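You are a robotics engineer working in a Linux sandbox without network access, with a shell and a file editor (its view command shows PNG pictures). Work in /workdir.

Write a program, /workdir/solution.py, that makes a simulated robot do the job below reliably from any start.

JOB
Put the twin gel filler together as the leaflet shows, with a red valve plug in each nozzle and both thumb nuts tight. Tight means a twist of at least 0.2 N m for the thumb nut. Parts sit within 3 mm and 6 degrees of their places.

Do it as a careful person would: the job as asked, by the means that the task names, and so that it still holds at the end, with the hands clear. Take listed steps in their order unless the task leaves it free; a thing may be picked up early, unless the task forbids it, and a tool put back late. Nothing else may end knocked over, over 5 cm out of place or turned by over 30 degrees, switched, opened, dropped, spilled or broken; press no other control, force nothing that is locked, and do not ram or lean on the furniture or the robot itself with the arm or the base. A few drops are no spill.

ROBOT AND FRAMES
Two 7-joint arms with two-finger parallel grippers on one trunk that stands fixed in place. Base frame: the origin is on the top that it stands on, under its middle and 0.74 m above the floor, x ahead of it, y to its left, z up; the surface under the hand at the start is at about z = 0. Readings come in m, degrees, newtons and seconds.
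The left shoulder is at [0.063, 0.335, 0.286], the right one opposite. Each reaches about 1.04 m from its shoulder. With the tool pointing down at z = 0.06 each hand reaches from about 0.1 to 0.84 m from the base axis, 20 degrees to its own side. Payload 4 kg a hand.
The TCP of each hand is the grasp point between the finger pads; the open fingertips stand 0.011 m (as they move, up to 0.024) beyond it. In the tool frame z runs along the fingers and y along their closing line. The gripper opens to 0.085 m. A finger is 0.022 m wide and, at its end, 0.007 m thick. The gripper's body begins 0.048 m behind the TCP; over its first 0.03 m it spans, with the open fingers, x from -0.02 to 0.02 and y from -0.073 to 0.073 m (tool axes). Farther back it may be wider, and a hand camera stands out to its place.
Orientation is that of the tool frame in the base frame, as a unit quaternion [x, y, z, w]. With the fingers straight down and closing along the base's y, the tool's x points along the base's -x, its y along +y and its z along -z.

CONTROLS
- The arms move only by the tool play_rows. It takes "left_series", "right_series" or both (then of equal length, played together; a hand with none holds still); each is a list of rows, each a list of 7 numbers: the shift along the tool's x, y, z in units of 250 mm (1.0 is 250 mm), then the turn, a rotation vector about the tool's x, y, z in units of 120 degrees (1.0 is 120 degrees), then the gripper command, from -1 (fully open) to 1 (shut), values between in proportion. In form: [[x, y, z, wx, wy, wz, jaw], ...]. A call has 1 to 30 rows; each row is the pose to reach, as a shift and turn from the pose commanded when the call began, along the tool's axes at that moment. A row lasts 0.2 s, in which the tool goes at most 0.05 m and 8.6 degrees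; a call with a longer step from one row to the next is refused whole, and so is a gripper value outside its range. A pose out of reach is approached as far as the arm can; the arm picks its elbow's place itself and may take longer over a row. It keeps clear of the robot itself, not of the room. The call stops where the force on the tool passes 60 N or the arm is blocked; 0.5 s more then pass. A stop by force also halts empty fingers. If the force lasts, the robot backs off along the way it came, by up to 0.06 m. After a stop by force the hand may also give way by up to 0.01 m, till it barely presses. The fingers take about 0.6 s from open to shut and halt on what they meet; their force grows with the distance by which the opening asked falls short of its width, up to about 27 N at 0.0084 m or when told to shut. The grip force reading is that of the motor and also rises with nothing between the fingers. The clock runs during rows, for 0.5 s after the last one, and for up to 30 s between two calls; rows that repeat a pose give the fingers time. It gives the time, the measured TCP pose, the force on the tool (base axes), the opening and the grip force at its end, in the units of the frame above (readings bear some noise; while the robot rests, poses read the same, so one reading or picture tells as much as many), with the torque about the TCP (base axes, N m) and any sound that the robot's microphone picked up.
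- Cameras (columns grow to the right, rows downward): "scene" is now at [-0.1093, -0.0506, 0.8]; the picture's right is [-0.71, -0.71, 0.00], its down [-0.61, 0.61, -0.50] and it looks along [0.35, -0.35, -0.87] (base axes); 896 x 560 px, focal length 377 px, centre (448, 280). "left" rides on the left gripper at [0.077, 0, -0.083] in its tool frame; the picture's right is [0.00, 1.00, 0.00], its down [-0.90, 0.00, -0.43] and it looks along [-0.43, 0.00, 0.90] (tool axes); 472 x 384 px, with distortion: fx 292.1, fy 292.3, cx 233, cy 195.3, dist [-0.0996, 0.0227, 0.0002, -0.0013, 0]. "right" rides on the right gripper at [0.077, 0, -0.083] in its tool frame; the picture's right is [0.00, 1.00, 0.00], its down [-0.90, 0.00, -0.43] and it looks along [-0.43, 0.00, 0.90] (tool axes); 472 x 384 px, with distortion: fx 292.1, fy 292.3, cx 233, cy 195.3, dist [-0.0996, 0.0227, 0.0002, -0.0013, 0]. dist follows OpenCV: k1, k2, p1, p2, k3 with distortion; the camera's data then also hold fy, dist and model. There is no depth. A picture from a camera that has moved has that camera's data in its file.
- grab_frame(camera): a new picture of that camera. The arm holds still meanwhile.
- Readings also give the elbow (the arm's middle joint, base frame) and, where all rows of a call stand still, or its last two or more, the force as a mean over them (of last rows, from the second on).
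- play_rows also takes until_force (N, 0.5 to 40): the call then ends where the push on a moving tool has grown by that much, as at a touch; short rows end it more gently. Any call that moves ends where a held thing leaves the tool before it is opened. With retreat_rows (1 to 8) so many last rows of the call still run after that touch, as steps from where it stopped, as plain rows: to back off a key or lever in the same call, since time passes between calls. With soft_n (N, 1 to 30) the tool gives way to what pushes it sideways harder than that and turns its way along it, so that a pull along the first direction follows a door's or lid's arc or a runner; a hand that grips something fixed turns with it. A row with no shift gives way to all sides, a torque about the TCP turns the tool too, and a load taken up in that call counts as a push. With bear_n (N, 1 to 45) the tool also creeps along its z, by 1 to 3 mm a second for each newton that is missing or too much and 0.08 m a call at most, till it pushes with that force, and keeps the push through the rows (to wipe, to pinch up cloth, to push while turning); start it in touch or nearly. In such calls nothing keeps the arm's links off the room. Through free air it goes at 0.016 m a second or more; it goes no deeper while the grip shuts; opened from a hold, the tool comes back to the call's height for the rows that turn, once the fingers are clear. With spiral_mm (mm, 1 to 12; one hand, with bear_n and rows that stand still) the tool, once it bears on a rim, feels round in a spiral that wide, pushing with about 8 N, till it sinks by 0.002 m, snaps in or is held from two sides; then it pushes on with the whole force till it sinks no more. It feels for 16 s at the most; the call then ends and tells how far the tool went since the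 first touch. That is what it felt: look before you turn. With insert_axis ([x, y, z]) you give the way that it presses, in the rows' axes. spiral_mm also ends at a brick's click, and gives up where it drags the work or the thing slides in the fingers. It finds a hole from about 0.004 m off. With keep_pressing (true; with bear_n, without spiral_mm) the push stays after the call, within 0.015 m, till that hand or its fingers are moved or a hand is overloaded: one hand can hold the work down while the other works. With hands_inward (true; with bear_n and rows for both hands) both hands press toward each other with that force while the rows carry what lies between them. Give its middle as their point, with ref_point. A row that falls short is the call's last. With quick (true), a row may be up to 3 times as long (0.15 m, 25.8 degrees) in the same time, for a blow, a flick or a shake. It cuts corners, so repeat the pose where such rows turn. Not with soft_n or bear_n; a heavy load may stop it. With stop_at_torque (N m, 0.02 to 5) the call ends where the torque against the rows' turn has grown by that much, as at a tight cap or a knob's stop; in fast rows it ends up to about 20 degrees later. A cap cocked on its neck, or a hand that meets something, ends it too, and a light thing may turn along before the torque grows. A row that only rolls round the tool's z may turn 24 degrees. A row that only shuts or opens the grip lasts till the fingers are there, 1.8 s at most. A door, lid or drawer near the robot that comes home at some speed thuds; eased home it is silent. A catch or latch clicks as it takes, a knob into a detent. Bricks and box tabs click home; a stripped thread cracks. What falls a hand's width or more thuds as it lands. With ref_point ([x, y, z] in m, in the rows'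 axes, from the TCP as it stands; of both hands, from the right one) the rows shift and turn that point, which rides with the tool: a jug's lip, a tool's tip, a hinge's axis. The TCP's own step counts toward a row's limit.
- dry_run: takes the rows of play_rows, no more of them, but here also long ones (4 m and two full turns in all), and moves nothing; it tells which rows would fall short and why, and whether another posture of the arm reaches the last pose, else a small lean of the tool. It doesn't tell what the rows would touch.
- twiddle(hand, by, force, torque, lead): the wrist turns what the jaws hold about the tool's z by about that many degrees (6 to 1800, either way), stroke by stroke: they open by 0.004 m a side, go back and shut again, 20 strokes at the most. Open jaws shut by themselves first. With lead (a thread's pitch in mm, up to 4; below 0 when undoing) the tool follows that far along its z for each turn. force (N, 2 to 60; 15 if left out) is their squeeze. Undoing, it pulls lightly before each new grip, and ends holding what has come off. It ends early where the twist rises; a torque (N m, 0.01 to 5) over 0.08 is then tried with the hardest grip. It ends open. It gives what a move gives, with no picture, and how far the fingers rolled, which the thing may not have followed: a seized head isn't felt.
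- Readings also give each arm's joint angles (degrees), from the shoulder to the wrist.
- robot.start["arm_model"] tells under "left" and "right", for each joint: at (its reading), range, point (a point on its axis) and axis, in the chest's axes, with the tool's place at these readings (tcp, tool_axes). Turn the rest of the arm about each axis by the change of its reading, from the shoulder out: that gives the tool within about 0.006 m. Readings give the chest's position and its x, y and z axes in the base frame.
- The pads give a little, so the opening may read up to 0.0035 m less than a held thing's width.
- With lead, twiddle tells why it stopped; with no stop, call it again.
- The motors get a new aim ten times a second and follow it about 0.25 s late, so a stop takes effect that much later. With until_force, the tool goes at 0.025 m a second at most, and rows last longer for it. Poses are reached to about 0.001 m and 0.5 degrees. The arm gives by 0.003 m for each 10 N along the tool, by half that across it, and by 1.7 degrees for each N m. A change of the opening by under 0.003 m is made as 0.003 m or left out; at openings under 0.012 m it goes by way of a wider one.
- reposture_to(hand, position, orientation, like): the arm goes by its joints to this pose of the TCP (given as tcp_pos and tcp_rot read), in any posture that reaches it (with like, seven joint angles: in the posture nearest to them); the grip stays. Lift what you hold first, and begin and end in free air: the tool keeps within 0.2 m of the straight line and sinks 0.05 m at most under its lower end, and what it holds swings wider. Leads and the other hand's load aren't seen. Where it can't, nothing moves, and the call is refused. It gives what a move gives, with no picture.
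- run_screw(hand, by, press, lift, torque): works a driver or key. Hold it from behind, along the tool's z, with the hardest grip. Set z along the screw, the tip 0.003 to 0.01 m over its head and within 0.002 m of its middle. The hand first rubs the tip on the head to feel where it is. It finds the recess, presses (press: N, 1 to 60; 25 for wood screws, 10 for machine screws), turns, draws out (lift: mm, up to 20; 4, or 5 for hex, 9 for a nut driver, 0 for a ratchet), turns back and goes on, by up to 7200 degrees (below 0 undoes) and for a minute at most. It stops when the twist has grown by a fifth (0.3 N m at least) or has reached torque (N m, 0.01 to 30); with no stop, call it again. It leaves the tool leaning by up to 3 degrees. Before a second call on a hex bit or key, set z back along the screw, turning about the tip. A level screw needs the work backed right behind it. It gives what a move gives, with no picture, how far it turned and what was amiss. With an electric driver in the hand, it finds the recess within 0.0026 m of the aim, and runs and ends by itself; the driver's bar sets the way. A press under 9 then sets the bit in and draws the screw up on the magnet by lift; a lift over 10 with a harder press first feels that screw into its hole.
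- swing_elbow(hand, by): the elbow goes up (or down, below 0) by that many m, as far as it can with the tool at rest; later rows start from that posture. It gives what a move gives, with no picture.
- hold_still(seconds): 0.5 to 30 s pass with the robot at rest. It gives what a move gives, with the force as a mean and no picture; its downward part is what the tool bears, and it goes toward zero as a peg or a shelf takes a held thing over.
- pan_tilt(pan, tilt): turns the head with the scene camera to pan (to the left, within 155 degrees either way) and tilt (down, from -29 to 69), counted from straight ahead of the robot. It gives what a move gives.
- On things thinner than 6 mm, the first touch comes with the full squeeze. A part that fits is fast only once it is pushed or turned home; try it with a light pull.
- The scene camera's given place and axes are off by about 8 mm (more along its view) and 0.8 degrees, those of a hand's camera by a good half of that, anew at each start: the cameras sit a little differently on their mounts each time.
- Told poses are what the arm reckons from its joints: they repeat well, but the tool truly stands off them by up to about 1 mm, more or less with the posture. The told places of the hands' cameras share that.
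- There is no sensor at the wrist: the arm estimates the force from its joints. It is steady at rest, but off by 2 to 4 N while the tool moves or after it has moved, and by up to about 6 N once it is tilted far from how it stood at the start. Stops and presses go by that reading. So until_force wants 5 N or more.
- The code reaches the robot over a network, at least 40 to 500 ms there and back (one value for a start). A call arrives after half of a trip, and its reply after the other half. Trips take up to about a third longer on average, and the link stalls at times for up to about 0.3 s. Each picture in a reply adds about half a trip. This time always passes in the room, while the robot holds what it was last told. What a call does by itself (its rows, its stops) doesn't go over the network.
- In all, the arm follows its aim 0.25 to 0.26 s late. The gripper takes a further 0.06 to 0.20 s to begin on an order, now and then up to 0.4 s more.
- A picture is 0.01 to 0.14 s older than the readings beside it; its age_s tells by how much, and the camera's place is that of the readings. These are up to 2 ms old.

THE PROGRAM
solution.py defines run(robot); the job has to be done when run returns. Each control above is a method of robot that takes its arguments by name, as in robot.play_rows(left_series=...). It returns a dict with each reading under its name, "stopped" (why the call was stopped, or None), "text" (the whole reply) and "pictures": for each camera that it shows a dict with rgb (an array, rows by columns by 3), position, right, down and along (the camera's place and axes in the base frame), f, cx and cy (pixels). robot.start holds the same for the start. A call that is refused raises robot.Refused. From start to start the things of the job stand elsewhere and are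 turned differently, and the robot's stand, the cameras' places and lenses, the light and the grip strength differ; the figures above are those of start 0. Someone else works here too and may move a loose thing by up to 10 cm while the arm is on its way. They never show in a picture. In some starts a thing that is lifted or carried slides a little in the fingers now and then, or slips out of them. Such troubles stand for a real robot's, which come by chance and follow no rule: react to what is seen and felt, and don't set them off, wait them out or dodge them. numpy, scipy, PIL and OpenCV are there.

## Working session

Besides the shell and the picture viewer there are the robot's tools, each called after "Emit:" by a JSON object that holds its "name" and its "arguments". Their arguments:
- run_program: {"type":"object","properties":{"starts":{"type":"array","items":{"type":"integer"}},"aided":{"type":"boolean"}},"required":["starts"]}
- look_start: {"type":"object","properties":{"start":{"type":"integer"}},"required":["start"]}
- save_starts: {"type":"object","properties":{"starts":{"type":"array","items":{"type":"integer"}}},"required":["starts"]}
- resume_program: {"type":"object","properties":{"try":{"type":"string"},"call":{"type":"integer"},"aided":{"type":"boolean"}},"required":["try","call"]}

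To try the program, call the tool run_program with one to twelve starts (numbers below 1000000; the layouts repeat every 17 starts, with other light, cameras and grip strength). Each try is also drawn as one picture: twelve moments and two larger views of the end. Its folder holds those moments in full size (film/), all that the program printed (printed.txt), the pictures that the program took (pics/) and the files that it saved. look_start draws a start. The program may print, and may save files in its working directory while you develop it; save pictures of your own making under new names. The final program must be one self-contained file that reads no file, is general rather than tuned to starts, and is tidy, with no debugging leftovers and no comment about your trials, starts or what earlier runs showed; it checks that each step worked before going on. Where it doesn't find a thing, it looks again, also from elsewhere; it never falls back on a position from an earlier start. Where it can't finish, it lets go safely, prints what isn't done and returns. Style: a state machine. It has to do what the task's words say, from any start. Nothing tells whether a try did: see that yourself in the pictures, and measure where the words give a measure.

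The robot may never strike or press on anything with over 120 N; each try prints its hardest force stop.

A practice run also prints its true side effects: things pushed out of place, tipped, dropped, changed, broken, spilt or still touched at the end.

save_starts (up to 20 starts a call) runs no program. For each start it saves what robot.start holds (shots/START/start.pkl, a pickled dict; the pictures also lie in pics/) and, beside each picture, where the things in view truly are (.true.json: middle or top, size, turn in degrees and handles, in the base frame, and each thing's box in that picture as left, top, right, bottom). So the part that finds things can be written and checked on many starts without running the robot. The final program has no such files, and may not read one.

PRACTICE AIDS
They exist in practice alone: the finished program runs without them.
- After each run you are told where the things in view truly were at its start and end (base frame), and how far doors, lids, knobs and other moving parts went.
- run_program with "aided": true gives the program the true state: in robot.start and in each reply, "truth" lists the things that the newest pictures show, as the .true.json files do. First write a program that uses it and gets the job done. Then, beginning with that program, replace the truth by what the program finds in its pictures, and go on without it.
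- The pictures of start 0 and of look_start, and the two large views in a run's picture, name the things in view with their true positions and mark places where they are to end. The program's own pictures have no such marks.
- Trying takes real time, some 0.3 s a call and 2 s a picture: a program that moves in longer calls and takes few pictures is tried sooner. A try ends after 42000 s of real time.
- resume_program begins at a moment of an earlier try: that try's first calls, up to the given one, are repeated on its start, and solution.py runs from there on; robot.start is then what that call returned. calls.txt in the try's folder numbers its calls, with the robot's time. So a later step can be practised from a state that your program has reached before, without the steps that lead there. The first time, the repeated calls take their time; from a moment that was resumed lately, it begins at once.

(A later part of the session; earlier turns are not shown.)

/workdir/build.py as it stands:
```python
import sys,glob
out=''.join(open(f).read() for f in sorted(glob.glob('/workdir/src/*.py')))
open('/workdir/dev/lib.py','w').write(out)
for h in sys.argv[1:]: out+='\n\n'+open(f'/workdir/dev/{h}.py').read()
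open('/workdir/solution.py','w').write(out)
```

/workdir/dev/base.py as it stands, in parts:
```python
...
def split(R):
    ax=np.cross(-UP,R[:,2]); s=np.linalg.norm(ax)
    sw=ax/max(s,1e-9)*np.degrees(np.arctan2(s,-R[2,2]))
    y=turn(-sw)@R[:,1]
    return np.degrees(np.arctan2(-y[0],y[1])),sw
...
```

```bash
cd /workdir && sed -i 's/UNSEEN/ABOUT_BOARD/g' dev/h_spy.py && cat dev/h_spy.py && python3 build.py && tail -5 solution.py && grep -n "open(\|pickle\|truth" solution.py; ls dev/resume.json
```

```text
import pickle, io, json, time, types, traceback
class _P(pickle.Pickler):
    def persistent_id(s, o):
        if isinstance(o, Spy): return ('robot',)
        if o is TABLE: return ('g', 'TABLE')
        if o is ABOUT_BOARD: return ('g', 'ABOUT_BOARD')
        if isinstance(o, Shape):
            for k, v in SHAPES.items():
                if v is o: return ('shape', k)
        if isinstance(o, type) and globals().get(o.__name__) is o and o.__module__ == Job.__module__: return ('g', o.__name__)
class _U(pickle.Unpickler):
    def persistent_load(s, p):
        return s.robot if p[0] == 'robot' else SHAPES[p[1]] if p[0] == 'shape' else globals()[p[1]]
def freeze(job):
    f = io.BytesIO(); _P(f).dump(job); return f.getvalue()
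def thaw(blob, robot):
    u = _U(io.BytesIO(blob)); u.robot = robot; job = u.load()
    for k, v in Job(robot).__dict__.items(): job.__dict__.setdefault(k, v)
    if job.plan:
        job.plan.__dict__.setdefault('shunned', []); job.arm.__dict__.setdefault('evidence', [(0.1*np.eye(5), np.zeros(5)), (np.eye(5), np.array([*job.arm.bias[:2], 0, 0, 0]))]); job.arm.__dict__.setdefault('sense', 1 if job.arm.side == 'right' else -1)
        for t in job.plan.fixed: t.kind = t.kind.replace('column', 'trunk')
    return job
def records(path):
    with open(path, 'rb') as f:
        while True:
            try: yield pickle.load(f)
            except EOFError: return
class Spy:
    def __init__(s, robot):
        s.robot = robot; s.start = robot.start; s.n = 0; s.f = open('trace.pkl', 'wb'); s.Refused = robot.Refused
    def put(s, **r): pickle.dump(r, s.f); s.f.flush()
    def __getattr__(s, k):
        fn = getattr(s.robot, k)
        def call(**a):
            s.n += 1
            try: o = fn(**a)
            except s.Refused as e:
                s.put(n=s.n, call=k, args=a, refused=str(e)); raise
            s.put(n=s.n, call=k, args=a, reply={q: v for q, v in o.items() if q != 'pictures' or k == 'grab_frame'}, cpu=time.process_time(), wall=time.time()); return o
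        return call
STATES = [k for k, v in vars(Job).items() if k in "find_bench survey search find_base shove choose pick carry line_up insert push release set_aside try_floor press gauge run_down tighten advance finish give_up check inspect".split()]
def _traced(name, fn):
    def state(self):
        if isinstance(self.robot, Spy) and self.robot.f: self.robot.put(n=self.robot.n, state=name, job=freeze(self))
        return fn(self)
    state.__name__ = name
    return state
for _k in STATES: setattr(Job, _k, _traced(_k, getattr(Job, _k)))
def run(robot):
    spy = Spy(robot)
    if robot.start['time'] > 0:
        want = json.load(open('/workdir/dev/resume.json'))
        for name, n in want:
            R = list(records(f'/workdir/runs/{name}/trace.pkl'))
            if any(r.get('call') and r['n'] == n and abs(r.get('reply', {}).get('time', -9) - robot.start['time']) < 0.06 for r in R) or len(want) == 1: break
        spy.start = R[0]['start']; spy.put(n=0, start=spy.start); spy.n = n
        for r in R[1:]:
            if r['n'] <= n and 'call' in r: spy.put(**r)
        r = [r for r in R if r['n'] == n and 'state' in r][0]
        job = thaw(r['job'], spy); job.find_bench = getattr(job, r['state'])
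        first = job.find_bench
        def begin():
            del job.find_bench
            return first()
        job.find_bench = begin
    else:
        spy.put(n=0, start=robot.start); job = Job(spy)
    try: job.run()
    except Exception: traceback.print_exc(limit=-3)
    spy.put(n=spy.n, state='end', job=freeze(job))
            self.arm.rise(CLEAR + 80)


def run(robot):
    Job(robot).run()
dev/resume.json
```

Emit:
{"name": "run_program", "arguments": {"starts": [100,101,102,103,104,105,106,107,108,109], "aided": false}}

```text
start 100: the program ran to its end; ended at 820 s after 533 calls; force stops 0; side effects: none; picture: runs/035_start100/film.png
truly, at the start (base frame, m): drip pan middle [0.606, -0.587, 0.016], turned 135.0 degrees; nozzle plate middle [0.679, -0.516, 0.022], turned 135.0 degrees; nozzle middle [0.332, -0.167, 0.029], turned -170.0 degrees; valve plug middle [0.552, -0.144, 0.018], turned 164.0 degrees; barrel middle [0.288, -0.346, 0.028], turned 58.0 degrees; piston middle [0.358, -0.284, 0.055], turned -133.0 degrees; nozzle middle [0.393, -0.22, 0.029], turned -142.0 degrees; valve plug middle [0.255, -0.225, 0.018], turned 174.0 degrees; barrel middle [0.307, 0.033, 0.02], turned 45.0 degrees; piston middle [0.187, -0.166, 0.055], turned -112.0 degrees; clamp plate middle [0.738, -0.457, 0.022], turned 135.0 degrees; push bar middle [0.607, -0.25, 0.015], turned 14.0 degrees; thumb nut middle [0.443, -0.071, 0.014], turned -78.0 degrees; thumb nut middle [0.388, -0.032, 0.014], turned -158.0 degrees; leaflet middle [0.267, -0.535, 0.133], turned 135.0 degrees; filler base middle [0.499, -0.35, 0.092], turned 135.0 degrees
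truly, at the end (base frame, m): drip pan middle [0.499, -0.349, 0.028], turned 135.0 degrees; nozzle plate middle [0.498, -0.35, 0.084], turned 135.0 degrees; nozzle middle [0.475, -0.328, 0.082], turned 175.0 degrees; valve plug middle [0.522, -0.373, 0.101], turned 165.0 degrees; barrel middle [0.522, -0.373, 0.124], turned 65.0 degrees; piston middle [0.522, -0.373, 0.15], turned -129.0 degrees; nozzle middle [0.522, -0.373, 0.082], turned -92.0 degrees; barrel middle [0.476, -0.328, 0.124], turned 16.0 degrees; piston middle [0.476, -0.328, 0.15], turned -110.0 degrees; clamp plate middle [0.499, -0.35, 0.156], turned 135.0 degrees; push bar middle [0.499, -0.351, 0.193], turned -43.0 degrees; thumb nut middle [0.555, -0.406, 0.166], turned -59.0 degrees; thumb nut middle [0.442, -0.293, 0.166], turned 151.0 degrees; filler base middle [0.499, -0.349, 0.092], turned 135.0 degrees; filler board middle [0.53, -0.318, 0.018], turned 135.0 degrees; leaflet middle [0.267, -0.535, 0.133], turned 135.0 degrees
pan: in place
nozzle plate: in place
nozzle: in place
nozzle: in place
plug: in place
plug: in place
barrel: in place
barrel: in place
piston: in place
piston: in place
clamp plate: in place
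nut: in place
nut: in place
bar: in place
The filler is put together.

start 101: the program ran to its end; ended at 916 s after 511 calls; force stops 0; side effects: none; picture: runs/035_start101/film.png
truly, at the start (base frame, m): drip pan middle [0.657, -0.634, 0.016], turned -42.0 degrees; nozzle plate middle [0.679, -0.516, 0.022], turned 135.0 degrees; nozzle middle [0.255, -0.068, 0.021], turned 113.0 degrees; valve plug middle [0.475, -0.15, 0.018], turned 149.0 degrees; barrel middle [0.369, -0.367, 0.036], turned -23.0 degrees; piston middle [0.281, -0.343, 0.047], turned 59.0 degrees; nozzle middle [0.149, -0.149, 0.021], turned -83.0 degrees; valve plug middle [0.353, -0.003, 0.018], turned -109.0 degrees; barrel middle [0.33, -0.271, 0.036], turned 20.0 degrees; piston middle [0.411, -0.173, 0.055], turned 82.0 degrees; clamp plate middle [0.738, -0.457, 0.022], turned 135.0 degrees; push bar middle [0.545, -0.176, 0.015], turned 55.0 degrees; thumb nut middle [0.396, -0.041, 0.014], turned 11.0 degrees; thumb nut middle [0.306, -0.1, 0.014], turned -1.0 degrees; leaflet middle [0.304, -0.589, 0.133], turned 130.0 degrees; filler base middle [0.499, -0.35, 0.092], turned 135.0 degrees
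truly, at the end (base frame, m): drip pan middle [0.499, -0.35, 0.028], turned -45.0 degrees; nozzle plate middle [0.498, -0.35, 0.084], turned 135.0 degrees; valve plug middle [0.476, -0.328, 0.101], turned 137.0 degrees; barrel middle [0.521, -0.373, 0.124], turned 13.0 degrees; piston middle [0.476, -0.328, 0.15], turned 57.0 degrees; nozzle middle [0.475, -0.328, 0.082], turned -39.0 degrees; valve plug middle [0.522, -0.373, 0.101], turned -104.0 degrees; barrel middle [0.476, -0.328, 0.124], turned -7.0 degrees; piston middle [0.521, -0.373, 0.15], turned 79.0 degrees; clamp plate middle [0.498, -0.35, 0.156], turned 135.0 degrees; push bar middle [0.499, -0.35, 0.193], turned -45.0 degrees; thumb nut middle [0.555, -0.407, 0.166], turned -4.0 degrees; thumb nut middle [0.442, -0.293, 0.166], turned -42.0 degrees; filler base middle [0.499, -0.35, 0.092], turned 135.0 degrees; filler board middle [0.531, -0.318, 0.018], turned 135.0 degrees; leaflet middle [0.304, -0.589, 0.133], turned 130.0 degrees
pan: in place
nozzle plate: in place
nozzle: in place
nozzle: in place
plug: in place
plug: in place
barrel: in place
barrel: in place
piston: in place
piston: in place
clamp plate: in place
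nut: in place
nut: in place
bar: in place
The filler is put together.

start 102: the program ran to its end; ended at 846 s after 541 calls; force stops 0; side effects: none; picture: runs/035_start102/film.png
truly, at the start (base frame, m): drip pan middle [0.528, -0.55, 0.015], turned -45.0 degrees; nozzle plate middle [0.679, -0.516, 0.022], turned 135.0 degrees; nozzle middle [0.272, 0.008, 0.021], turned -81.0 degrees; valve plug middle [0.521, -0.181, 0.018], turned -66.0 degrees; barrel middle [0.43, -0.477, 0.028], turned -175.0 degrees; piston middle [0.347, -0.341, 0.055], turned -149.0 degrees; nozzle middle [0.32, -0.15, 0.029], turned 130.0 degrees; valve plug middle [0.233, -0.146, 0.018], turned -56.0 degrees; barrel middle [0.448, -0.119, 0.036], turned -4.0 degrees; piston middle [0.21, -0.217, 0.055], turned 29.0 degrees; clamp plate middle [0.738, -0.457, 0.022], turned 135.0 degrees; push bar middle [0.436, -0.029, 0.015], turned -45.0 degrees; thumb nut middle [0.4, -0.064, 0.014], turned -48.0 degrees; thumb nut middle [0.163, -0.101, 0.006], turned -61.0 degrees; leaflet middle [0.252, -0.57, 0.133], turned 146.0 degrees; filler base middle [0.499, -0.35, 0.092], turned 135.0 degrees
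truly, at the end (base frame, m): drip pan middle [0.5, -0.35, 0.028], turned -46.0 degrees; nozzle plate middle [0.499, -0.35, 0.084], turned 135.0 degrees; valve plug middle [0.521, -0.373, 0.101], turned -60.0 degrees; piston middle [0.522, -0.372, 0.15], turned -155.0 degrees; nozzle middle [0.476, -0.328, 0.082], turned 129.0 degrees; barrel middle [0.476, -0.328, 0.124], turned -6.0 degrees; piston middle [0.476, -0.328, 0.15], turned 33.0 degrees; clamp plate middle [0.499, -0.35, 0.156], turned 135.0 degrees; push bar middle [0.5, -0.35, 0.193], turned -44.0 degrees; thumb nut middle [0.555, -0.406, 0.166], turned -33.0 degrees; thumb nut middle [0.443, -0.293, 0.166], turned -119.0 degrees; filler base middle [0.499, -0.35, 0.092], turned 135.0 degrees; filler board middle [0.531, -0.318, 0.018], turned 135.0 degrees; leaflet middle [0.252, -0.57, 0.133], turned 146.0 degrees
pan: it stopped 4 mm short
pan: in place
nozzle plate: in place
nozzle: in place
nozzle: in place
plug: it has swung in the fingers
plug: it has swung in the fingers
plug: it has swung in the fingers
plug: in place
plug: in place
barrel: in place
barrel: in place
piston: in place
piston: in place
clamp plate: in place
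nut: in place
nut: in place
bar: in place
The filler is put together.

start 103: the program ran to its end; ended at 1280 s after 659 calls; force stops 0; side effects: none; picture: runs/035_start103/film.png
truly, at the start (base frame, m): drip pan middle [0.595, -0.612, 0.016], turned 120.0 degrees; nozzle plate middle [0.679, -0.516, 0.022], turned 135.0 degrees; nozzle middle [0.284, -0.307, 0.021], turned 137.0 degrees; valve plug middle [0.467, -0.041, 0.018], turned 3.0 degrees; barrel middle [0.359, -0.418, 0.028], turned 1.0 degrees; piston middle [0.344, -0.339, 0.055], turned 47.0 degrees; nozzle middle [0.235, -0.146, 0.029], turned -114.0 degrees; valve plug middle [0.363, -0.006, 0.018], turned -7.0 degrees; barrel middle [0.313, -0.155, 0.036], turned -44.0 degrees; piston middle [0.205, -0.062, 0.047], turned 165.0 degrees; clamp plate middle [0.738, -0.457, 0.022], turned 135.0 degrees; push bar middle [0.53, -0.239, 0.015], turned 145.0 degrees; thumb nut middle [0.39, -0.22, 0.014], turned -53.0 degrees; thumb nut middle [0.301, 0.034, 0.006], turned -84.0 degrees; leaflet middle [0.291, -0.59, 0.133], turned 128.0 degrees; filler base middle [0.499, -0.35, 0.092], turned 135.0 degrees
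truly, at the end (base frame, m): drip pan middle [0.5, -0.349, 0.028], turned 135.0 degrees; nozzle plate middle [0.498, -0.349, 0.084], turned 135.0 degrees; nozzle middle [0.521, -0.372, 0.082], turned 118.0 degrees; valve plug middle [0.521, -0.372, 0.101], turned 13.0 degrees; barrel middle [0.476, -0.327, 0.124], turned 26.0 degrees; piston middle [0.476, -0.327, 0.15], turned 40.0 degrees; nozzle middle [0.475, -0.327, 0.082], turned 115.0 degrees; valve plug middle [0.476, -0.327, 0.101], turned 1.0 degrees; barrel middle [0.521, -0.372, 0.124], turned -74.0 degrees; piston middle [0.521, -0.372, 0.15], turned 149.0 degrees; clamp plate middle [0.498, -0.35, 0.156], turned 135.0 degrees; push bar middle [0.499, -0.349, 0.193], turned 135.0 degrees; thumb nut middle [0.442, -0.293, 0.166], turned -102.0 degrees; thumb nut middle [0.555, -0.406, 0.166], turned -96.0 degrees; filler base middle [0.499, -0.349, 0.092], turned 135.0 degrees; filler board middle [0.53, -0.318, 0.018], turned 135.0 degrees
pan: in place
nozzle plate: in place
nozzle: the grasp missed
nozzle: in place
nozzle: no grasp reaches it
nozzle: pushed aside
nozzle: it isn't where it was
nozzle: it stopped 4 mm short
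nozzle: laid on its side for a better grasp
nozzle: set down for a better grasp
nozzle: in place
plug: in place
plug: in place
barrel: in place
barrel: in place
piston: in place
piston: in place
clamp plate: in place
nut: it slipped out of the fingers
nut: in place
nut: it isn't where it was
nut: in place
bar: it slipped out of the fingers
bar: in place
The filler is put together.

start 104: the program ran to its end; ended at 1097 s after 536 calls; force stops 0; side effects: none; picture: runs/035_start104/film.png
truly, at the start (base frame, m): drip pan middle [0.667, 0.489, 0.014], turned 32.0 degrees; nozzle plate middle [0.658, 0.679, 0.022], turned -135.0 degrees; nozzle middle [0.363, 0.221, 0.029], turned 95.0 degrees; valve plug middle [0.339, 0.6, 0.018], turned -10.0 degrees; barrel middle [0.401, 0.371, 0.036], turned -173.0 degrees; piston middle [0.597, 0.385, 0.047], turned -123.0 degrees; nozzle middle [0.167, 0.247, 0.021], turned 155.0 degrees; valve plug middle [0.437, 0.264, 0.01], turned 62.0 degrees; barrel middle [0.224, 0.425, 0.036], turned -176.0 degrees; piston middle [0.347, 0.29, 0.055], turned 130.0 degrees; clamp plate middle [0.599, 0.737, 0.022], turned -135.0 degrees; push bar middle [0.263, 0.515, 0.015], turned -17.0 degrees; thumb nut middle [0.294, 0.167, 0.006], turned -55.0 degrees; thumb nut middle [0.307, 0.11, 0.006], turned -158.0 degrees; filler base middle [0.492, 0.498, 0.092], turned -135.0 degrees; filler board middle [0.46, 0.53, 0.018], turned -135.0 degrees
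truly, at the end (base frame, m): drip pan middle [0.492, 0.499, 0.028], turned 45.0 degrees; nozzle plate middle [0.492, 0.499, 0.084], turned -135.0 degrees; nozzle middle [0.469, 0.477, 0.082], turned -127.0 degrees; piston middle [0.515, 0.522, 0.15], turned 128.0 degrees; clamp plate middle [0.492, 0.499, 0.156], turned -135.0 degrees; push bar middle [0.493, 0.499, 0.193], turned 46.0 degrees; thumb nut middle [0.434, 0.443, 0.166], turned -163.0 degrees; thumb nut middle [0.548, 0.555, 0.166], turned -134.0 degrees; filler base middle [0.491, 0.499, 0.092], turned -135.0 degrees; filler board middle [0.46, 0.53, 0.018], turned -135.0 degrees; leaflet middle [0.713, 0.247, 0.133], turned -137.0 degrees
pan: the grasp missed
pan: in place
nozzle plate: in place
nozzle: in place
nozzle: in place
plug: in place
plug: in place
barrel: in place
barrel: in place
piston: in place
piston: in place
clamp plate: in place
nut: in place
nut: in place
bar: in place
The filler is put together.

start 105: the program ran to its end; ended at 1424 s after 785 calls; force stops 0; side effects: none; picture: runs/035_start105/film.png
truly, at the start (base frame, m): drip pan middle [0.591, -0.611, 0.016], turned 177.0 degrees; nozzle plate middle [0.644, -0.481, 0.022], turned 135.0 degrees; nozzle middle [0.162, -0.061, 0.021], turned -137.0 degrees; valve plug middle [0.559, -0.188, 0.018], turned -161.0 degrees; barrel middle [0.354, -0.198, 0.036], turned 135.0 degrees; piston middle [0.403, -0.382, 0.055], turned -70.0 degrees; nozzle middle [0.22, -0.267, 0.021], turned 135.0 degrees; valve plug middle [0.145, -0.117, 0.01], turned 169.0 degrees; barrel middle [0.272, -0.207, 0.036], turned 104.0 degrees; piston middle [0.199, 0.008, 0.047], turned -33.0 degrees; clamp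 plate middle [0.702, -0.422, 0.022], turned 135.0 degrees; push bar middle [0.477, -0.112, 0.015], turned 154.0 degrees; thumb nut middle [0.207, -0.099, 0.014], turned -22.0 degrees; thumb nut middle [0.32, 0.069, 0.01], turned 93.0 degrees; leaflet middle [0.257, -0.597, 0.133], turned 132.0 degrees; filler base middle [0.463, -0.314, 0.092], turned 135.0 degrees
truly, at the end (base frame, m): drip pan middle [0.464, -0.315, 0.028], turned 135.0 degrees; nozzle plate middle [0.464, -0.315, 0.084], turned 135.0 degrees; valve plug middle [0.487, -0.338, 0.101], turned -159.0 degrees; barrel middle [0.637, -0.248, 0.028], turned -138.0 degrees; piston middle [0.647, -0.26, 0.029], turned 39.0 degrees; clamp plate middle [0.463, -0.315, 0.122], turned 135.0 degrees; push bar middle [0.477, -0.112, 0.015], turned 154.0 degrees; thumb nut middle [0.207, -0.099, 0.014], turned -22.0 degrees; thumb nut middle [0.32, 0.069, 0.01], turned 93.0 degrees; filler base middle [0.463, -0.315, 0.092], turned 135.0 degrees
pan: in place
nozzle plate: in place
nozzle: in place
nozzle: in place
plug: in place
plug: in place
barrel: in place
barrel: in place
piston: it has swung in the fingers
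piston: it has swung in the fingers
piston: the way down is blocked
piston: put down to be taken anew
piston: in place
piston: it isn't where it was
piston: none was found
piston: it stopped 47 mm short
piston: it has swung in the fingers
piston: it can't be put in place as it is held
piston: put down to be taken anew
piston: it isn't where it was
piston: in place
clamp plate: it didn't stay as it was put
clamp plate: none was found
clamp plate: none was found
clamp plate: none was found
clamp plate: none was found
clamp plate: none was found
clamp plate: none was found
clamp plate: none was found
clamp plate: none was found
Not done: clamp plate, nut, nut, bar

start 106: the program ran to its end; ended at 968 s after 634 calls; force stops 0; side effects: none; picture: runs/035_start106/film.png
truly, at the start (base frame, m): drip pan middle [0.668, -0.662, 0.016], turned -151.0 degrees; nozzle plate middle [0.679, -0.516, 0.022], turned 135.0 degrees; nozzle middle [0.144, -0.194, 0.021], turned -52.0 degrees; valve plug middle [0.733, -0.31, 0.018], turned -176.0 degrees; barrel middle [0.304, -0.354, 0.028], turned -127.0 degrees; piston middle [0.157, -0.101, 0.047], turned -158.0 degrees; nozzle middle [0.249, -0.245, 0.029], turned -73.0 degrees; valve plug middle [0.311, -0.291, 0.018], turned -177.0 degrees; barrel middle [0.296, 0.005, 0.028], turned -84.0 degrees; piston middle [0.335, -0.147, 0.055], turned 172.0 degrees; clamp plate middle [0.738, -0.457, 0.022], turned 135.0 degrees; push bar middle [0.501, -0.08, 0.015], turned -8.0 degrees; thumb nut middle [0.4, -0.21, 0.014], turned 71.0 degrees; thumb nut middle [0.364, -0.066, 0.014], turned -46.0 degrees; leaflet middle [0.259, -0.595, 0.133], turned 151.0 degrees; filler base middle [0.499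, -0.35, 0.092], turned 135.0 degrees
truly, at the end (base frame, m): drip pan middle [0.499, -0.349, 0.028], turned 135.0 degrees; nozzle plate middle [0.498, -0.349, 0.084], turned 135.0 degrees; nozzle middle [0.476, -0.327, 0.082], turned 157.0 degrees; valve plug middle [0.522, -0.373, 0.101], turned 177.0 degrees; barrel middle [0.476, -0.327, 0.124], turned -123.0 degrees; piston middle [0.477, -0.327, 0.151], turned -161.0 degrees; valve plug middle [0.477, -0.327, 0.101], turned -175.0 degrees; barrel middle [0.522, -0.372, 0.124], turned -90.0 degrees; piston middle [0.522, -0.372, 0.15], turned 175.0 degrees; clamp plate middle [0.499, -0.349, 0.156], turned 135.0 degrees; push bar middle [0.5, -0.349, 0.193], turned -46.0 degrees; thumb nut middle [0.556, -0.406, 0.166], turned 73.0 degrees; thumb nut middle [0.442, -0.293, 0.166], turned -85.0 degrees; filler base middle [0.499, -0.349, 0.092], turned 135.0 degrees; filler board middle [0.531, -0.318, 0.018], turned 135.0 degrees; leaflet middle [0.259, -0.595, 0.133], turned 151.0 degrees
pan: it stopped 5 mm short
pan: in place
nozzle plate: in place
nozzle: in place
nozzle: the grasp missed
nozzle: it isn't where it was
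nozzle: laid on its side for a better grasp
nozzle: set down for a better grasp
nozzle: in place
plug: in place
plug: in place
barrel: it stopped 5 mm short
barrel: in place
barrel: in place
piston: in place
piston: in place
clamp plate: in place
nut: in place
nut: in place
bar: it stopped 10 mm short
bar: in place
The filler is put together.

start 107: the program ran to its end; ended at 968 s after 640 calls; force stops 0; side effects: none; picture: runs/035_start107/film.png
truly, at the start (base frame, m): drip pan middle [0.511, -0.537, 0.015], turned 129.0 degrees; nozzle plate middle [0.679, -0.516, 0.022], turned 135.0 degrees; nozzle middle [0.4, -0.012, 0.029], turned -149.0 degrees; valve plug middle [0.648, -0.244, 0.018], turned 28.0 degrees; barrel middle [0.407, -0.452, 0.032], turned -36.0 degrees; piston middle [0.318, -0.415, 0.03], turned -68.0 degrees; nozzle middle [0.268, -0.173, 0.029], turned 116.0 degrees; valve plug middle [0.334, -0.245, 0.018], turned 104.0 degrees; barrel middle [0.254, -0.318, 0.028], turned 43.0 degrees; piston middle [0.321, -0.134, 0.055], turned -35.0 degrees; clamp plate middle [0.738, -0.457, 0.022], turned 135.0 degrees; push bar middle [0.551, -0.161, 0.015], turned 50.0 degrees; thumb nut middle [0.195, -0.228, 0.01], turned -2.0 degrees; thumb nut middle [0.252, -0.075, 0.011], turned 44.0 degrees; leaflet middle [0.266, -0.53, 0.133], turned 137.0 degrees; filler board middle [0.53, -0.318, 0.018], turned 135.0 degrees
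truly, at the end (base frame, m): drip pan middle [0.499, -0.35, 0.028], turned 135.0 degrees; nozzle plate middle [0.498, -0.351, 0.084], turned 135.0 degrees; nozzle middle [0.521, -0.373, 0.082], turned -149.0 degrees; valve plug middle [0.476, -0.328, 0.101], turned 25.0 degrees; piston middle [0.476, -0.328, 0.15], turned -132.0 degrees; nozzle middle [0.476, -0.328, 0.082], turned 74.0 degrees; piston middle [0.521, -0.373, 0.15], turned -31.0 degrees; clamp plate middle [0.498, -0.35, 0.156], turned 135.0 degrees; push bar middle [0.499, -0.351, 0.193], turned -45.0 degrees; thumb nut middle [0.442, -0.293, 0.166], turned -98.0 degrees; thumb nut middle [0.555, -0.407, 0.166], turned 29.0 degrees; filler base middle [0.498, -0.35, 0.092], turned 135.0 degrees; filler board middle [0.53, -0.318, 0.018], turned 135.0 degrees; leaflet middle [0.266, -0.53, 0.133], turned 137.0 degrees
pan: it lies on a rail
pan: in place
nozzle plate: in place
nozzle: in place
nozzle: in place
plug: in place
plug: in place
barrel: it isn't where it was
barrel: in place
barrel: in place
piston: in place
piston: set down for a better grasp
piston: in place
clamp plate: in place
nut: in place
nut: set down for a better grasp
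nut: in place
bar: in place
The filler is put together.

start 108: the program ran to its end; ended at 1387 s after 722 calls; force stops 0; side effects: none; picture: runs/035_start108/film.png
truly, at the start (base frame, m): drip pan middle [0.574, -0.568, 0.016], turned 171.0 degrees; nozzle plate middle [0.679, -0.516, 0.022], turned 135.0 degrees; nozzle middle [0.33, -0.085, 0.029], turned 170.0 degrees; valve plug middle [0.482, -0.162, 0.018], turned 53.0 degrees; barrel middle [0.315, -0.305, 0.036], turned -171.0 degrees; piston middle [0.464, -0.457, 0.055], turned -125.0 degrees; nozzle middle [0.474, -0.08, 0.029], turned -86.0 degrees; valve plug middle [0.368, -0.179, 0.018], turned -42.0 degrees; barrel middle [0.166, -0.103, 0.028], turned -10.0 degrees; piston middle [0.155, -0.215, 0.047], turned 4.0 degrees; clamp plate middle [0.738, -0.457, 0.022], turned 135.0 degrees; push bar middle [0.792, -0.367, 0.015], turned -165.0 degrees; thumb nut middle [0.306, -0.176, 0.014], turned -11.0 degrees; thumb nut middle [0.43, -0.146, 0.014], turned -72.0 degrees; leaflet middle [0.269, -0.599, 0.133], turned 124.0 degrees; filler base middle [0.499, -0.35, 0.092], turned 135.0 degrees
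truly, at the end (base frame, m): drip pan middle [0.5, -0.349, 0.028], turned 135.0 degrees; nozzle plate middle [0.499, -0.35, 0.084], turned 135.0 degrees; nozzle middle [0.477, -0.328, 0.082], turned 67.0 degrees; valve plug middle [0.523, -0.372, 0.101], turned 48.0 degrees; barrel middle [0.522, -0.372, 0.124], turned -145.0 degrees; piston middle [0.522, -0.372, 0.15], turned -132.0 degrees; nozzle middle [0.523, -0.372, 0.082], turned -84.0 degrees; valve plug middle [0.478, -0.328, 0.101], turned -59.0 degrees; piston middle [0.477, -0.328, 0.15], turned 7.0 degrees; clamp plate middle [0.499, -0.35, 0.156], turned 135.0 degrees; push bar middle [0.5, -0.35, 0.193], turned 136.0 degrees; thumb nut middle [0.442, -0.293, 0.166], turned -61.0 degrees; thumb nut middle [0.555, -0.406, 0.166], turned -65.0 degrees; filler base middle [0.499, -0.349, 0.092], turned 135.0 degrees; filler board middle [0.531, -0.318, 0.018], turned 135.0 degrees; leaflet middle [0.269, -0.599, 0.133], turned 124.0 degrees
pan: in place
nozzle plate: in place
nozzle: the grasp missed
nozzle: in place
nozzle: it isn't where it was
nozzle: it isn't where it was
nozzle: it isn't where it was
nozzle: it isn't where it was
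nozzle: it isn't where it was
nozzle: it has swung in the fingers
nozzle: laid on its side for a better grasp
nozzle: it isn't where it was
nozzle: the grasp missed
nozzle: laid on its side for a better grasp
nozzle: set down for a better grasp
nozzle: in place
plug: in place
plug: in place
barrel: in place
barrel: in place
piston: in place
piston: in place
clamp plate: in place
nut: it stopped 12 mm short
nut: in place
nut: it stopped 15 mm short
nut: in place
bar: in place
The filler is put together.

start 109: the program ran to its end; ended at 1035 s after 571 calls; force stops 0; side effects: none; picture: runs/035_start109/film.png
truly, at the start (base frame, m): drip pan middle [0.618, -0.653, 0.015], turned -100.0 degrees; nozzle plate middle [0.679, -0.516, 0.022], turned 135.0 degrees; nozzle middle [0.197, -0.128, 0.021], turned -50.0 degrees; valve plug middle [0.677, -0.293, 0.018], turned -118.0 degrees; barrel middle [0.39, -0.399, 0.036], turned 101.0 degrees; piston middle [0.281, -0.411, 0.011], turned 153.0 degrees; nozzle middle [0.144, -0.197, 0.021], turned -29.0 degrees; valve plug middle [0.257, -0.226, 0.018], turned 168.0 degrees; barrel middle [0.363, 0.002, 0.036], turned 90.0 degrees; piston middle [0.443, -0.117, 0.055], turned 167.0 degrees; clamp plate middle [0.738, -0.457, 0.022], turned 135.0 degrees; push bar middle [0.501, -0.536, 0.013], turned 41.0 degrees; thumb nut middle [0.302, -0.165, 0.014], turned -167.0 degrees; thumb nut middle [0.24, -0.031, 0.006], turned -61.0 degrees; leaflet middle [0.244, -0.586, 0.133], turned 132.0 degrees; filler base middle [0.499, -0.35, 0.092], turned 135.0 degrees
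truly, at the end (base frame, m): drip pan middle [0.499, -0.351, 0.028], turned -45.0 degrees; nozzle plate middle [0.499, -0.35, 0.084], turned 135.0 degrees; barrel middle [0.522, -0.374, 0.124], turned 109.0 degrees; piston middle [0.476, -0.329, 0.15], turned -143.0 degrees; nozzle middle [0.476, -0.328, 0.082], turned -66.0 degrees; barrel middle [0.476, -0.329, 0.124], turned 90.0 degrees; piston middle [0.522, -0.374, 0.15], turned 168.0 degrees; clamp plate middle [0.498, -0.351, 0.156], turned 135.0 degrees; push bar middle [0.499, -0.351, 0.193], turned -45.0 degrees; thumb nut middle [0.442, -0.294, 0.166], turned 136.0 degrees; thumb nut middle [0.555, -0.407, 0.166], turned -42.0 degrees; filler base middle [0.498, -0.35, 0.092], turned 135.0 degrees; filler board middle [0.53, -0.318, 0.018], turned 135.0 degrees; leaflet middle [0.244, -0.586, 0.133], turned 132.0 degrees
pan: in place
nozzle plate: in place
nozzle: in place
nozzle: in place
plug: in place
plug: in place
barrel: in place
barrel: in place
piston: in place
piston: laid on its side for a better grasp
piston: set down for a better grasp
piston: in place
clamp plate: in place
nut: in place
nut: in place
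bar: in place
The filler is put together.
```

View /workdir/runs/035_start105/film.png

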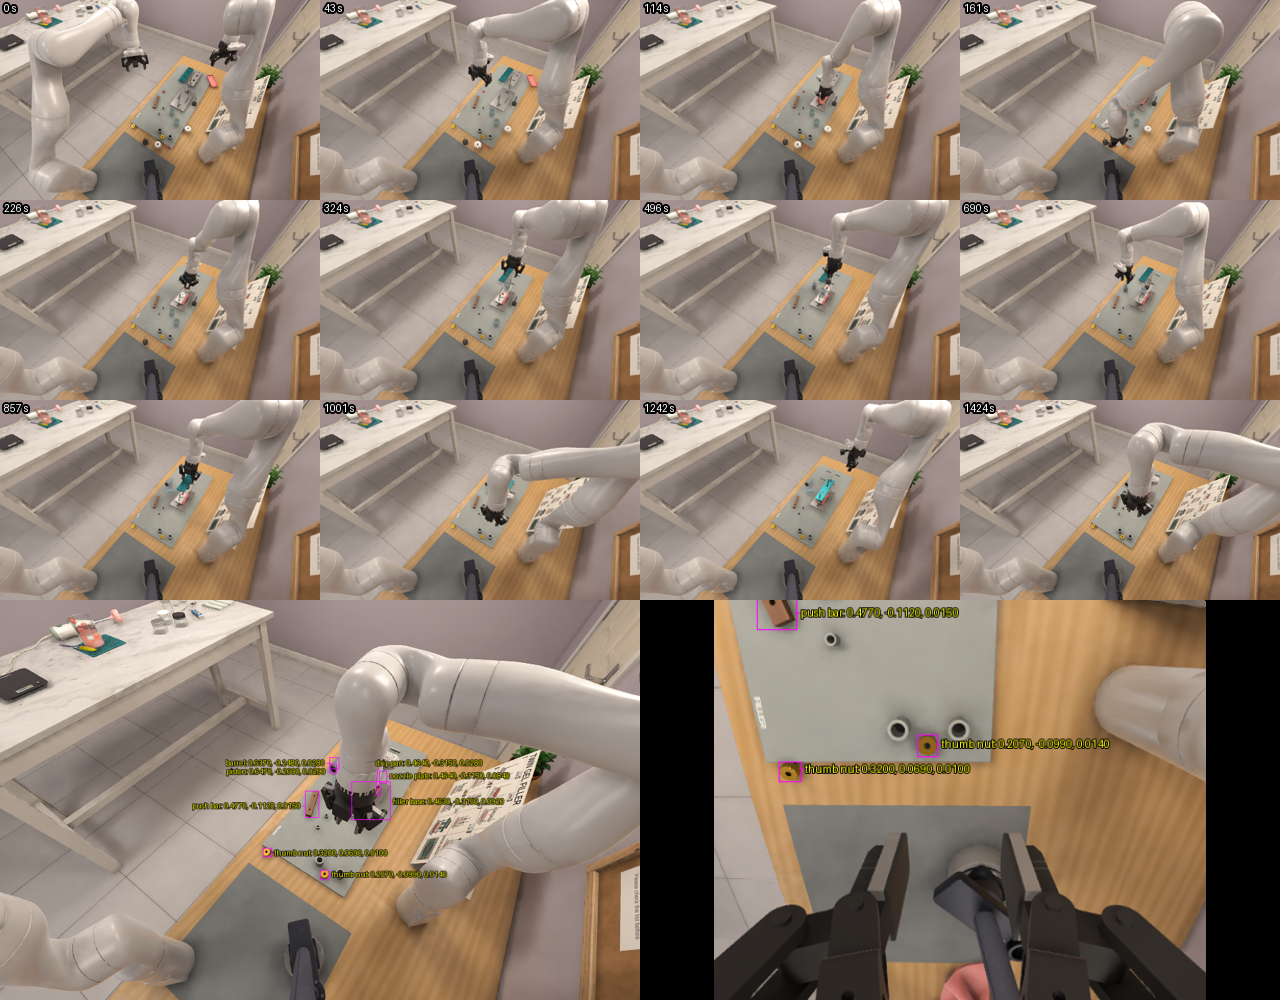

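```bash
cd /workdir && cp solution.py dev/solution_035.py; ls runs/035_start105 runs/035_start105/pics | head -30; ls runs/035_start105/pics | wc -l; sed -n 1,5p runs/035_start105/calls.txt; grep -n "" runs/035_start105/calls.txt | sed -n 255,420p | cut -c1-170
```

```text
runs/035_start105:
calls.txt
film
film.png
pics
printed.txt
solution.py

runs/035_start105/pics:
000_left.json
000_left.png
000_right.json
000_right.png
000_scene.json
000_scene.png
008_right.json
008_right.png
012_right.json
012_right.png
016_right.json
016_right.png
018_right.json
018_right.png
021_right.json
021_right.png
025_right.json
025_right.png
027_right.json
027_right.png
029_right.json
536
1 2.3 s play_rows
2 7.3 s play_rows
3 8.2 s play_rows
4 12.8 s play_rows
5 17.4 s play_rows
255:255 393.1 s grab_frame
256:256 400.1 s play_rows
257:257 401.7 s play_rows
258:258 401.9 s grab_frame
259:259 404.7 s play_rows
260:260 404.9 s grab_frame
261:261 407.7 s play_rows
262:262 407.9 s grab_frame
263:263 416.3 s play_rows
264:264 417.5 s play_rows
265:265 417.6 s grab_frame
266:266 422.7 s play_rows
267:267 423.9 s play_rows
268:268 424.0 s grab_frame
269:269 429.1 s play_rows
270:270 430.5 s play_rows
271:271 430.6 s grab_frame
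272:272 433.7 s play_rows
273:273 433.8 s grab_frame
274:274 436.9 s play_rows
275:275 437.0 s grab_frame
276:276 441.7 s play_rows
277:277 442.9 s play_rows
278:278 443.0 s grab_frame
279:279 444.9 s play_rows
280:280 445.0 s grab_frame
281:281 446.8 s play_rows
282:282 446.9 s grab_frame
283:283 454.9 s play_rows
284:284 458.1 s play_rows
285:285 458.2 s grab_frame
286:286 461.1 s play_rows
287:287 461.2 s grab_frame
288:288 464.1 s play_rows
289:289 464.2 s grab_frame
290:290 468.0 s play_rows
291:291 468.1 s grab_frame
292:292 471.2 s play_rows
293:293 471.3 s grab_frame
294:294 474.2 s play_rows
295:295 474.3 s grab_frame
296:296 482.1 s play_rows
297:297 486.2 s play_rows
298:298 486.3 s grab_frame
299:299 487.4 s play_rows
300:300 488.7 s play_rows
301:301 489.9 s play_rows
302:302 490.1 s grab_frame
303:303 491.8 s play_rows
304:304 494.5 s play_rows
305:305 494.6 s grab_frame
306:306 496.2 s play_rows
307:307 496.3 s grab_frame
308:308 497.8 s play_rows
309:309 501.0 s play_rows
310:310 501.8 s play_rows
311:311 502.8 s play_rows
312:312 504.0 s play_rows
313:313 504.1 s grab_frame
314:314 505.0 s play_rows
315:315 506.0 s play_rows
316:316 506.9 s play_rows
317:317 507.7 s play_rows
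318:318 509.1 s play_rows
319:319 509.9 s play_rows
320:320 510.0 s grab_frame
321:321 510.9 s play_rows
322:322 511.7 s play_rows
323:323 515.4 s play_rows
324:324 518.1 s play_rows
325:325 518.2 s grab_frame
326:326 519.3 s play_rows
327:327 520.1 s play_rows
328:328 523.0 s play_rows
329:329 523.1 s grab_frame
330:330 525.9 s play_rows
331:331 526.1 s grab_frame
332:332 529.0 s play_rows
333:333 529.2 s grab_frame
334:334 537.5 s play_rows
335:335 539.6 s play_rows
336:336 539.7 s grab_frame
337:337 542.6 s play_rows
338:338 542.8 s grab_frame
339:339 546.4 s play_rows
340:340 546.5 s grab_frame
341:341 557.2 s play_rows
342:342 558.5 s play_rows
343:343 558.6 s grab_frame
344:344 563.7 s play_rows
345:345 565.7 s play_rows
346:346 565.8 s grab_frame
347:347 570.9 s play_rows
348:348 572.1 s play_rows
349:349 572.2 s grab_frame
350:350 576.5 s play_rows
351:351 576.7 s grab_frame
352:352 580.3 s play_rows
353:353 582.1 s play_rows
354:354 585.2 s reposture_to
355:355 586.8 s play_rows
356:356 587.0 s grab_frame
357:357 591.6 s play_rows
358:358 592.9 s play_rows
359:359 593.1 s grab_frame
360:360 594.9 s play_rows
361:361 595.0 s grab_frame
362:362 597.5 s play_rows
363:363 597.6 s grab_frame
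364:364 604.5 s play_rows
365:365 607.5 s play_rows
366:366 607.6 s grab_frame
367:367 613.4 s play_rows
368:368 613.5 s grab_frame
369:369 615.7 s play_rows
370:370 615.8 s grab_frame
371:371 620.4 s play_rows
372:372 622.5 s play_rows
373:373 622.6 s grab_frame
374:374 625.5 s play_rows
375:375 625.7 s grab_frame
376:376 628.5 s play_rows
377:377 628.7 s grab_frame
378:378 632.6 s play_rows
379:379 632.7 s grab_frame
380:380 635.6 s play_rows
381:381 635.7 s grab_frame
382:382 638.6 s play_rows
383:383 638.7 s grab_frame
384:384 647.6 s play_rows
385:385 649.8 s play_rows
386:386 649.9 s grab_frame
387:387 651.0 s play_rows
388:388 652.4 s play_rows
389:389 653.6 s play_rows
390:390 653.7 s grab_frame
391:391 655.1 s play_rows
392:392 658.0 s play_rows
393:393 658.2 s grab_frame
394:394 659.9 s play_rows
395:395 660.0 s grab_frame
396:396 661.5 s play_rows
397:397 662.9 s play_rows
398:398 663.7 s play_rows
399:399 664.5 s play_rows
400:400 665.5 s play_rows
401:401 665.7 s grab_frame
402:402 667.2 s play_rows
403:403 669.7 s play_rows
404:404 671.9 s play_rows
405:405 672.7 s play_rows
406:406 678.4 s play_rows
407:407 679.4 s play_rows
408:408 680.4 s play_rows
409:409 681.4 s play_rows
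410:410 684.0 s play_rows
411:411 684.1 s grab_frame
412:412 687.0 s play_rows
413:413 687.1 s grab_frame
414:414 690.0 s play_rows
415:415 690.1 s grab_frame
416:416 699.0 s play_rows
417:417 701.2 s play_rows
418:418 701.4 s grab_frame
419:419 702.5 s play_rows
420:420 703.4 s play_rows
```

```bash
cd /workdir && cat > dev/sheet.py <<'E'
import sys,glob,cv2,numpy as np
run=sys.argv[1]; a,b=int(sys.argv[2]),int(sys.argv[3]); out=sys.argv[4] if len(sys.argv)>4 else '/workdir/dev/sheet.png'
fs=[f for f in sorted(glob.glob(f'/workdir/runs/{run}/pics/*.png')) if a<=int(f.split('/')[-1].split('_')[0])<=b and 'scene' not in f]
ims=[]
for f in fs:
    im=cv2.resize(cv2.imread(f),(315,256),interpolation=cv2.INTER_AREA); cv2.putText(im,f.split('/')[-1][:3],(4,20),0,0.7,(0,255,255),2); ims.append(im)
while len(ims)%5: ims.append(ims[0]*0)
cv2.imwrite(out,np.vstack([np.hstack(ims[i:i+5]) for i in range(0,len(ims),5)])); print(len(fs))
E
python3 dev/sheet.py 035_start105 185 245 dev/s1.png; python3 dev/sheet.py 035_start105 285 340 dev/s2.png; python3 dev/sheet.py 035_start105 384 500 dev/s3.png; ls runs/035_start105/pics | tail -3
```

```text
13
21
40
841_right.png
843_right.json
843_right.png
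```

View /workdir/dev/s1.png

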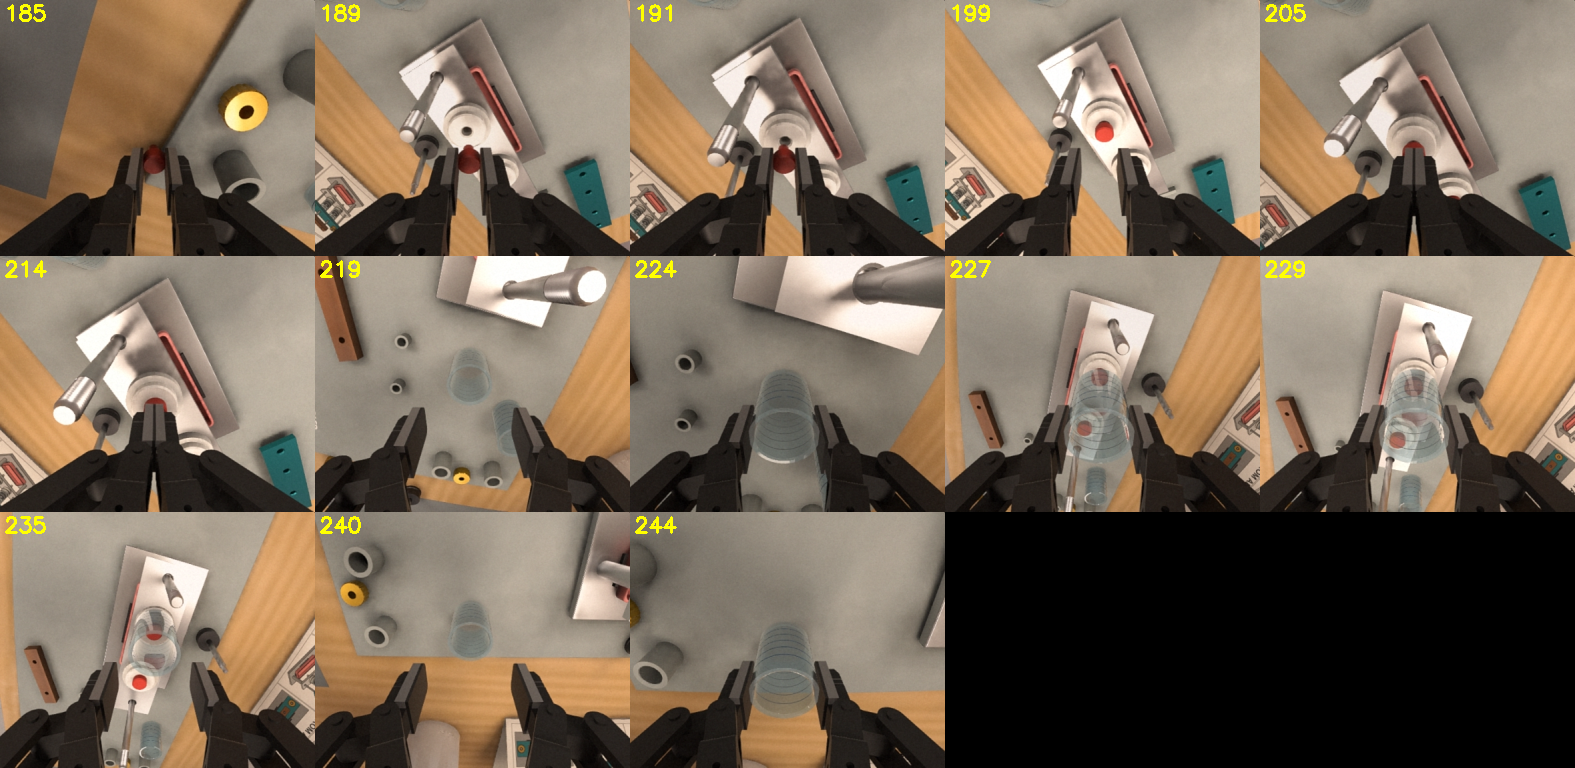

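```bash
cd /workdir && python3 dev/sheet.py 035_start105 245 318 dev/s1.png; python3 dev/sheet.py 035_start105 319 385 dev/s2.png
```

```text
22
21
```

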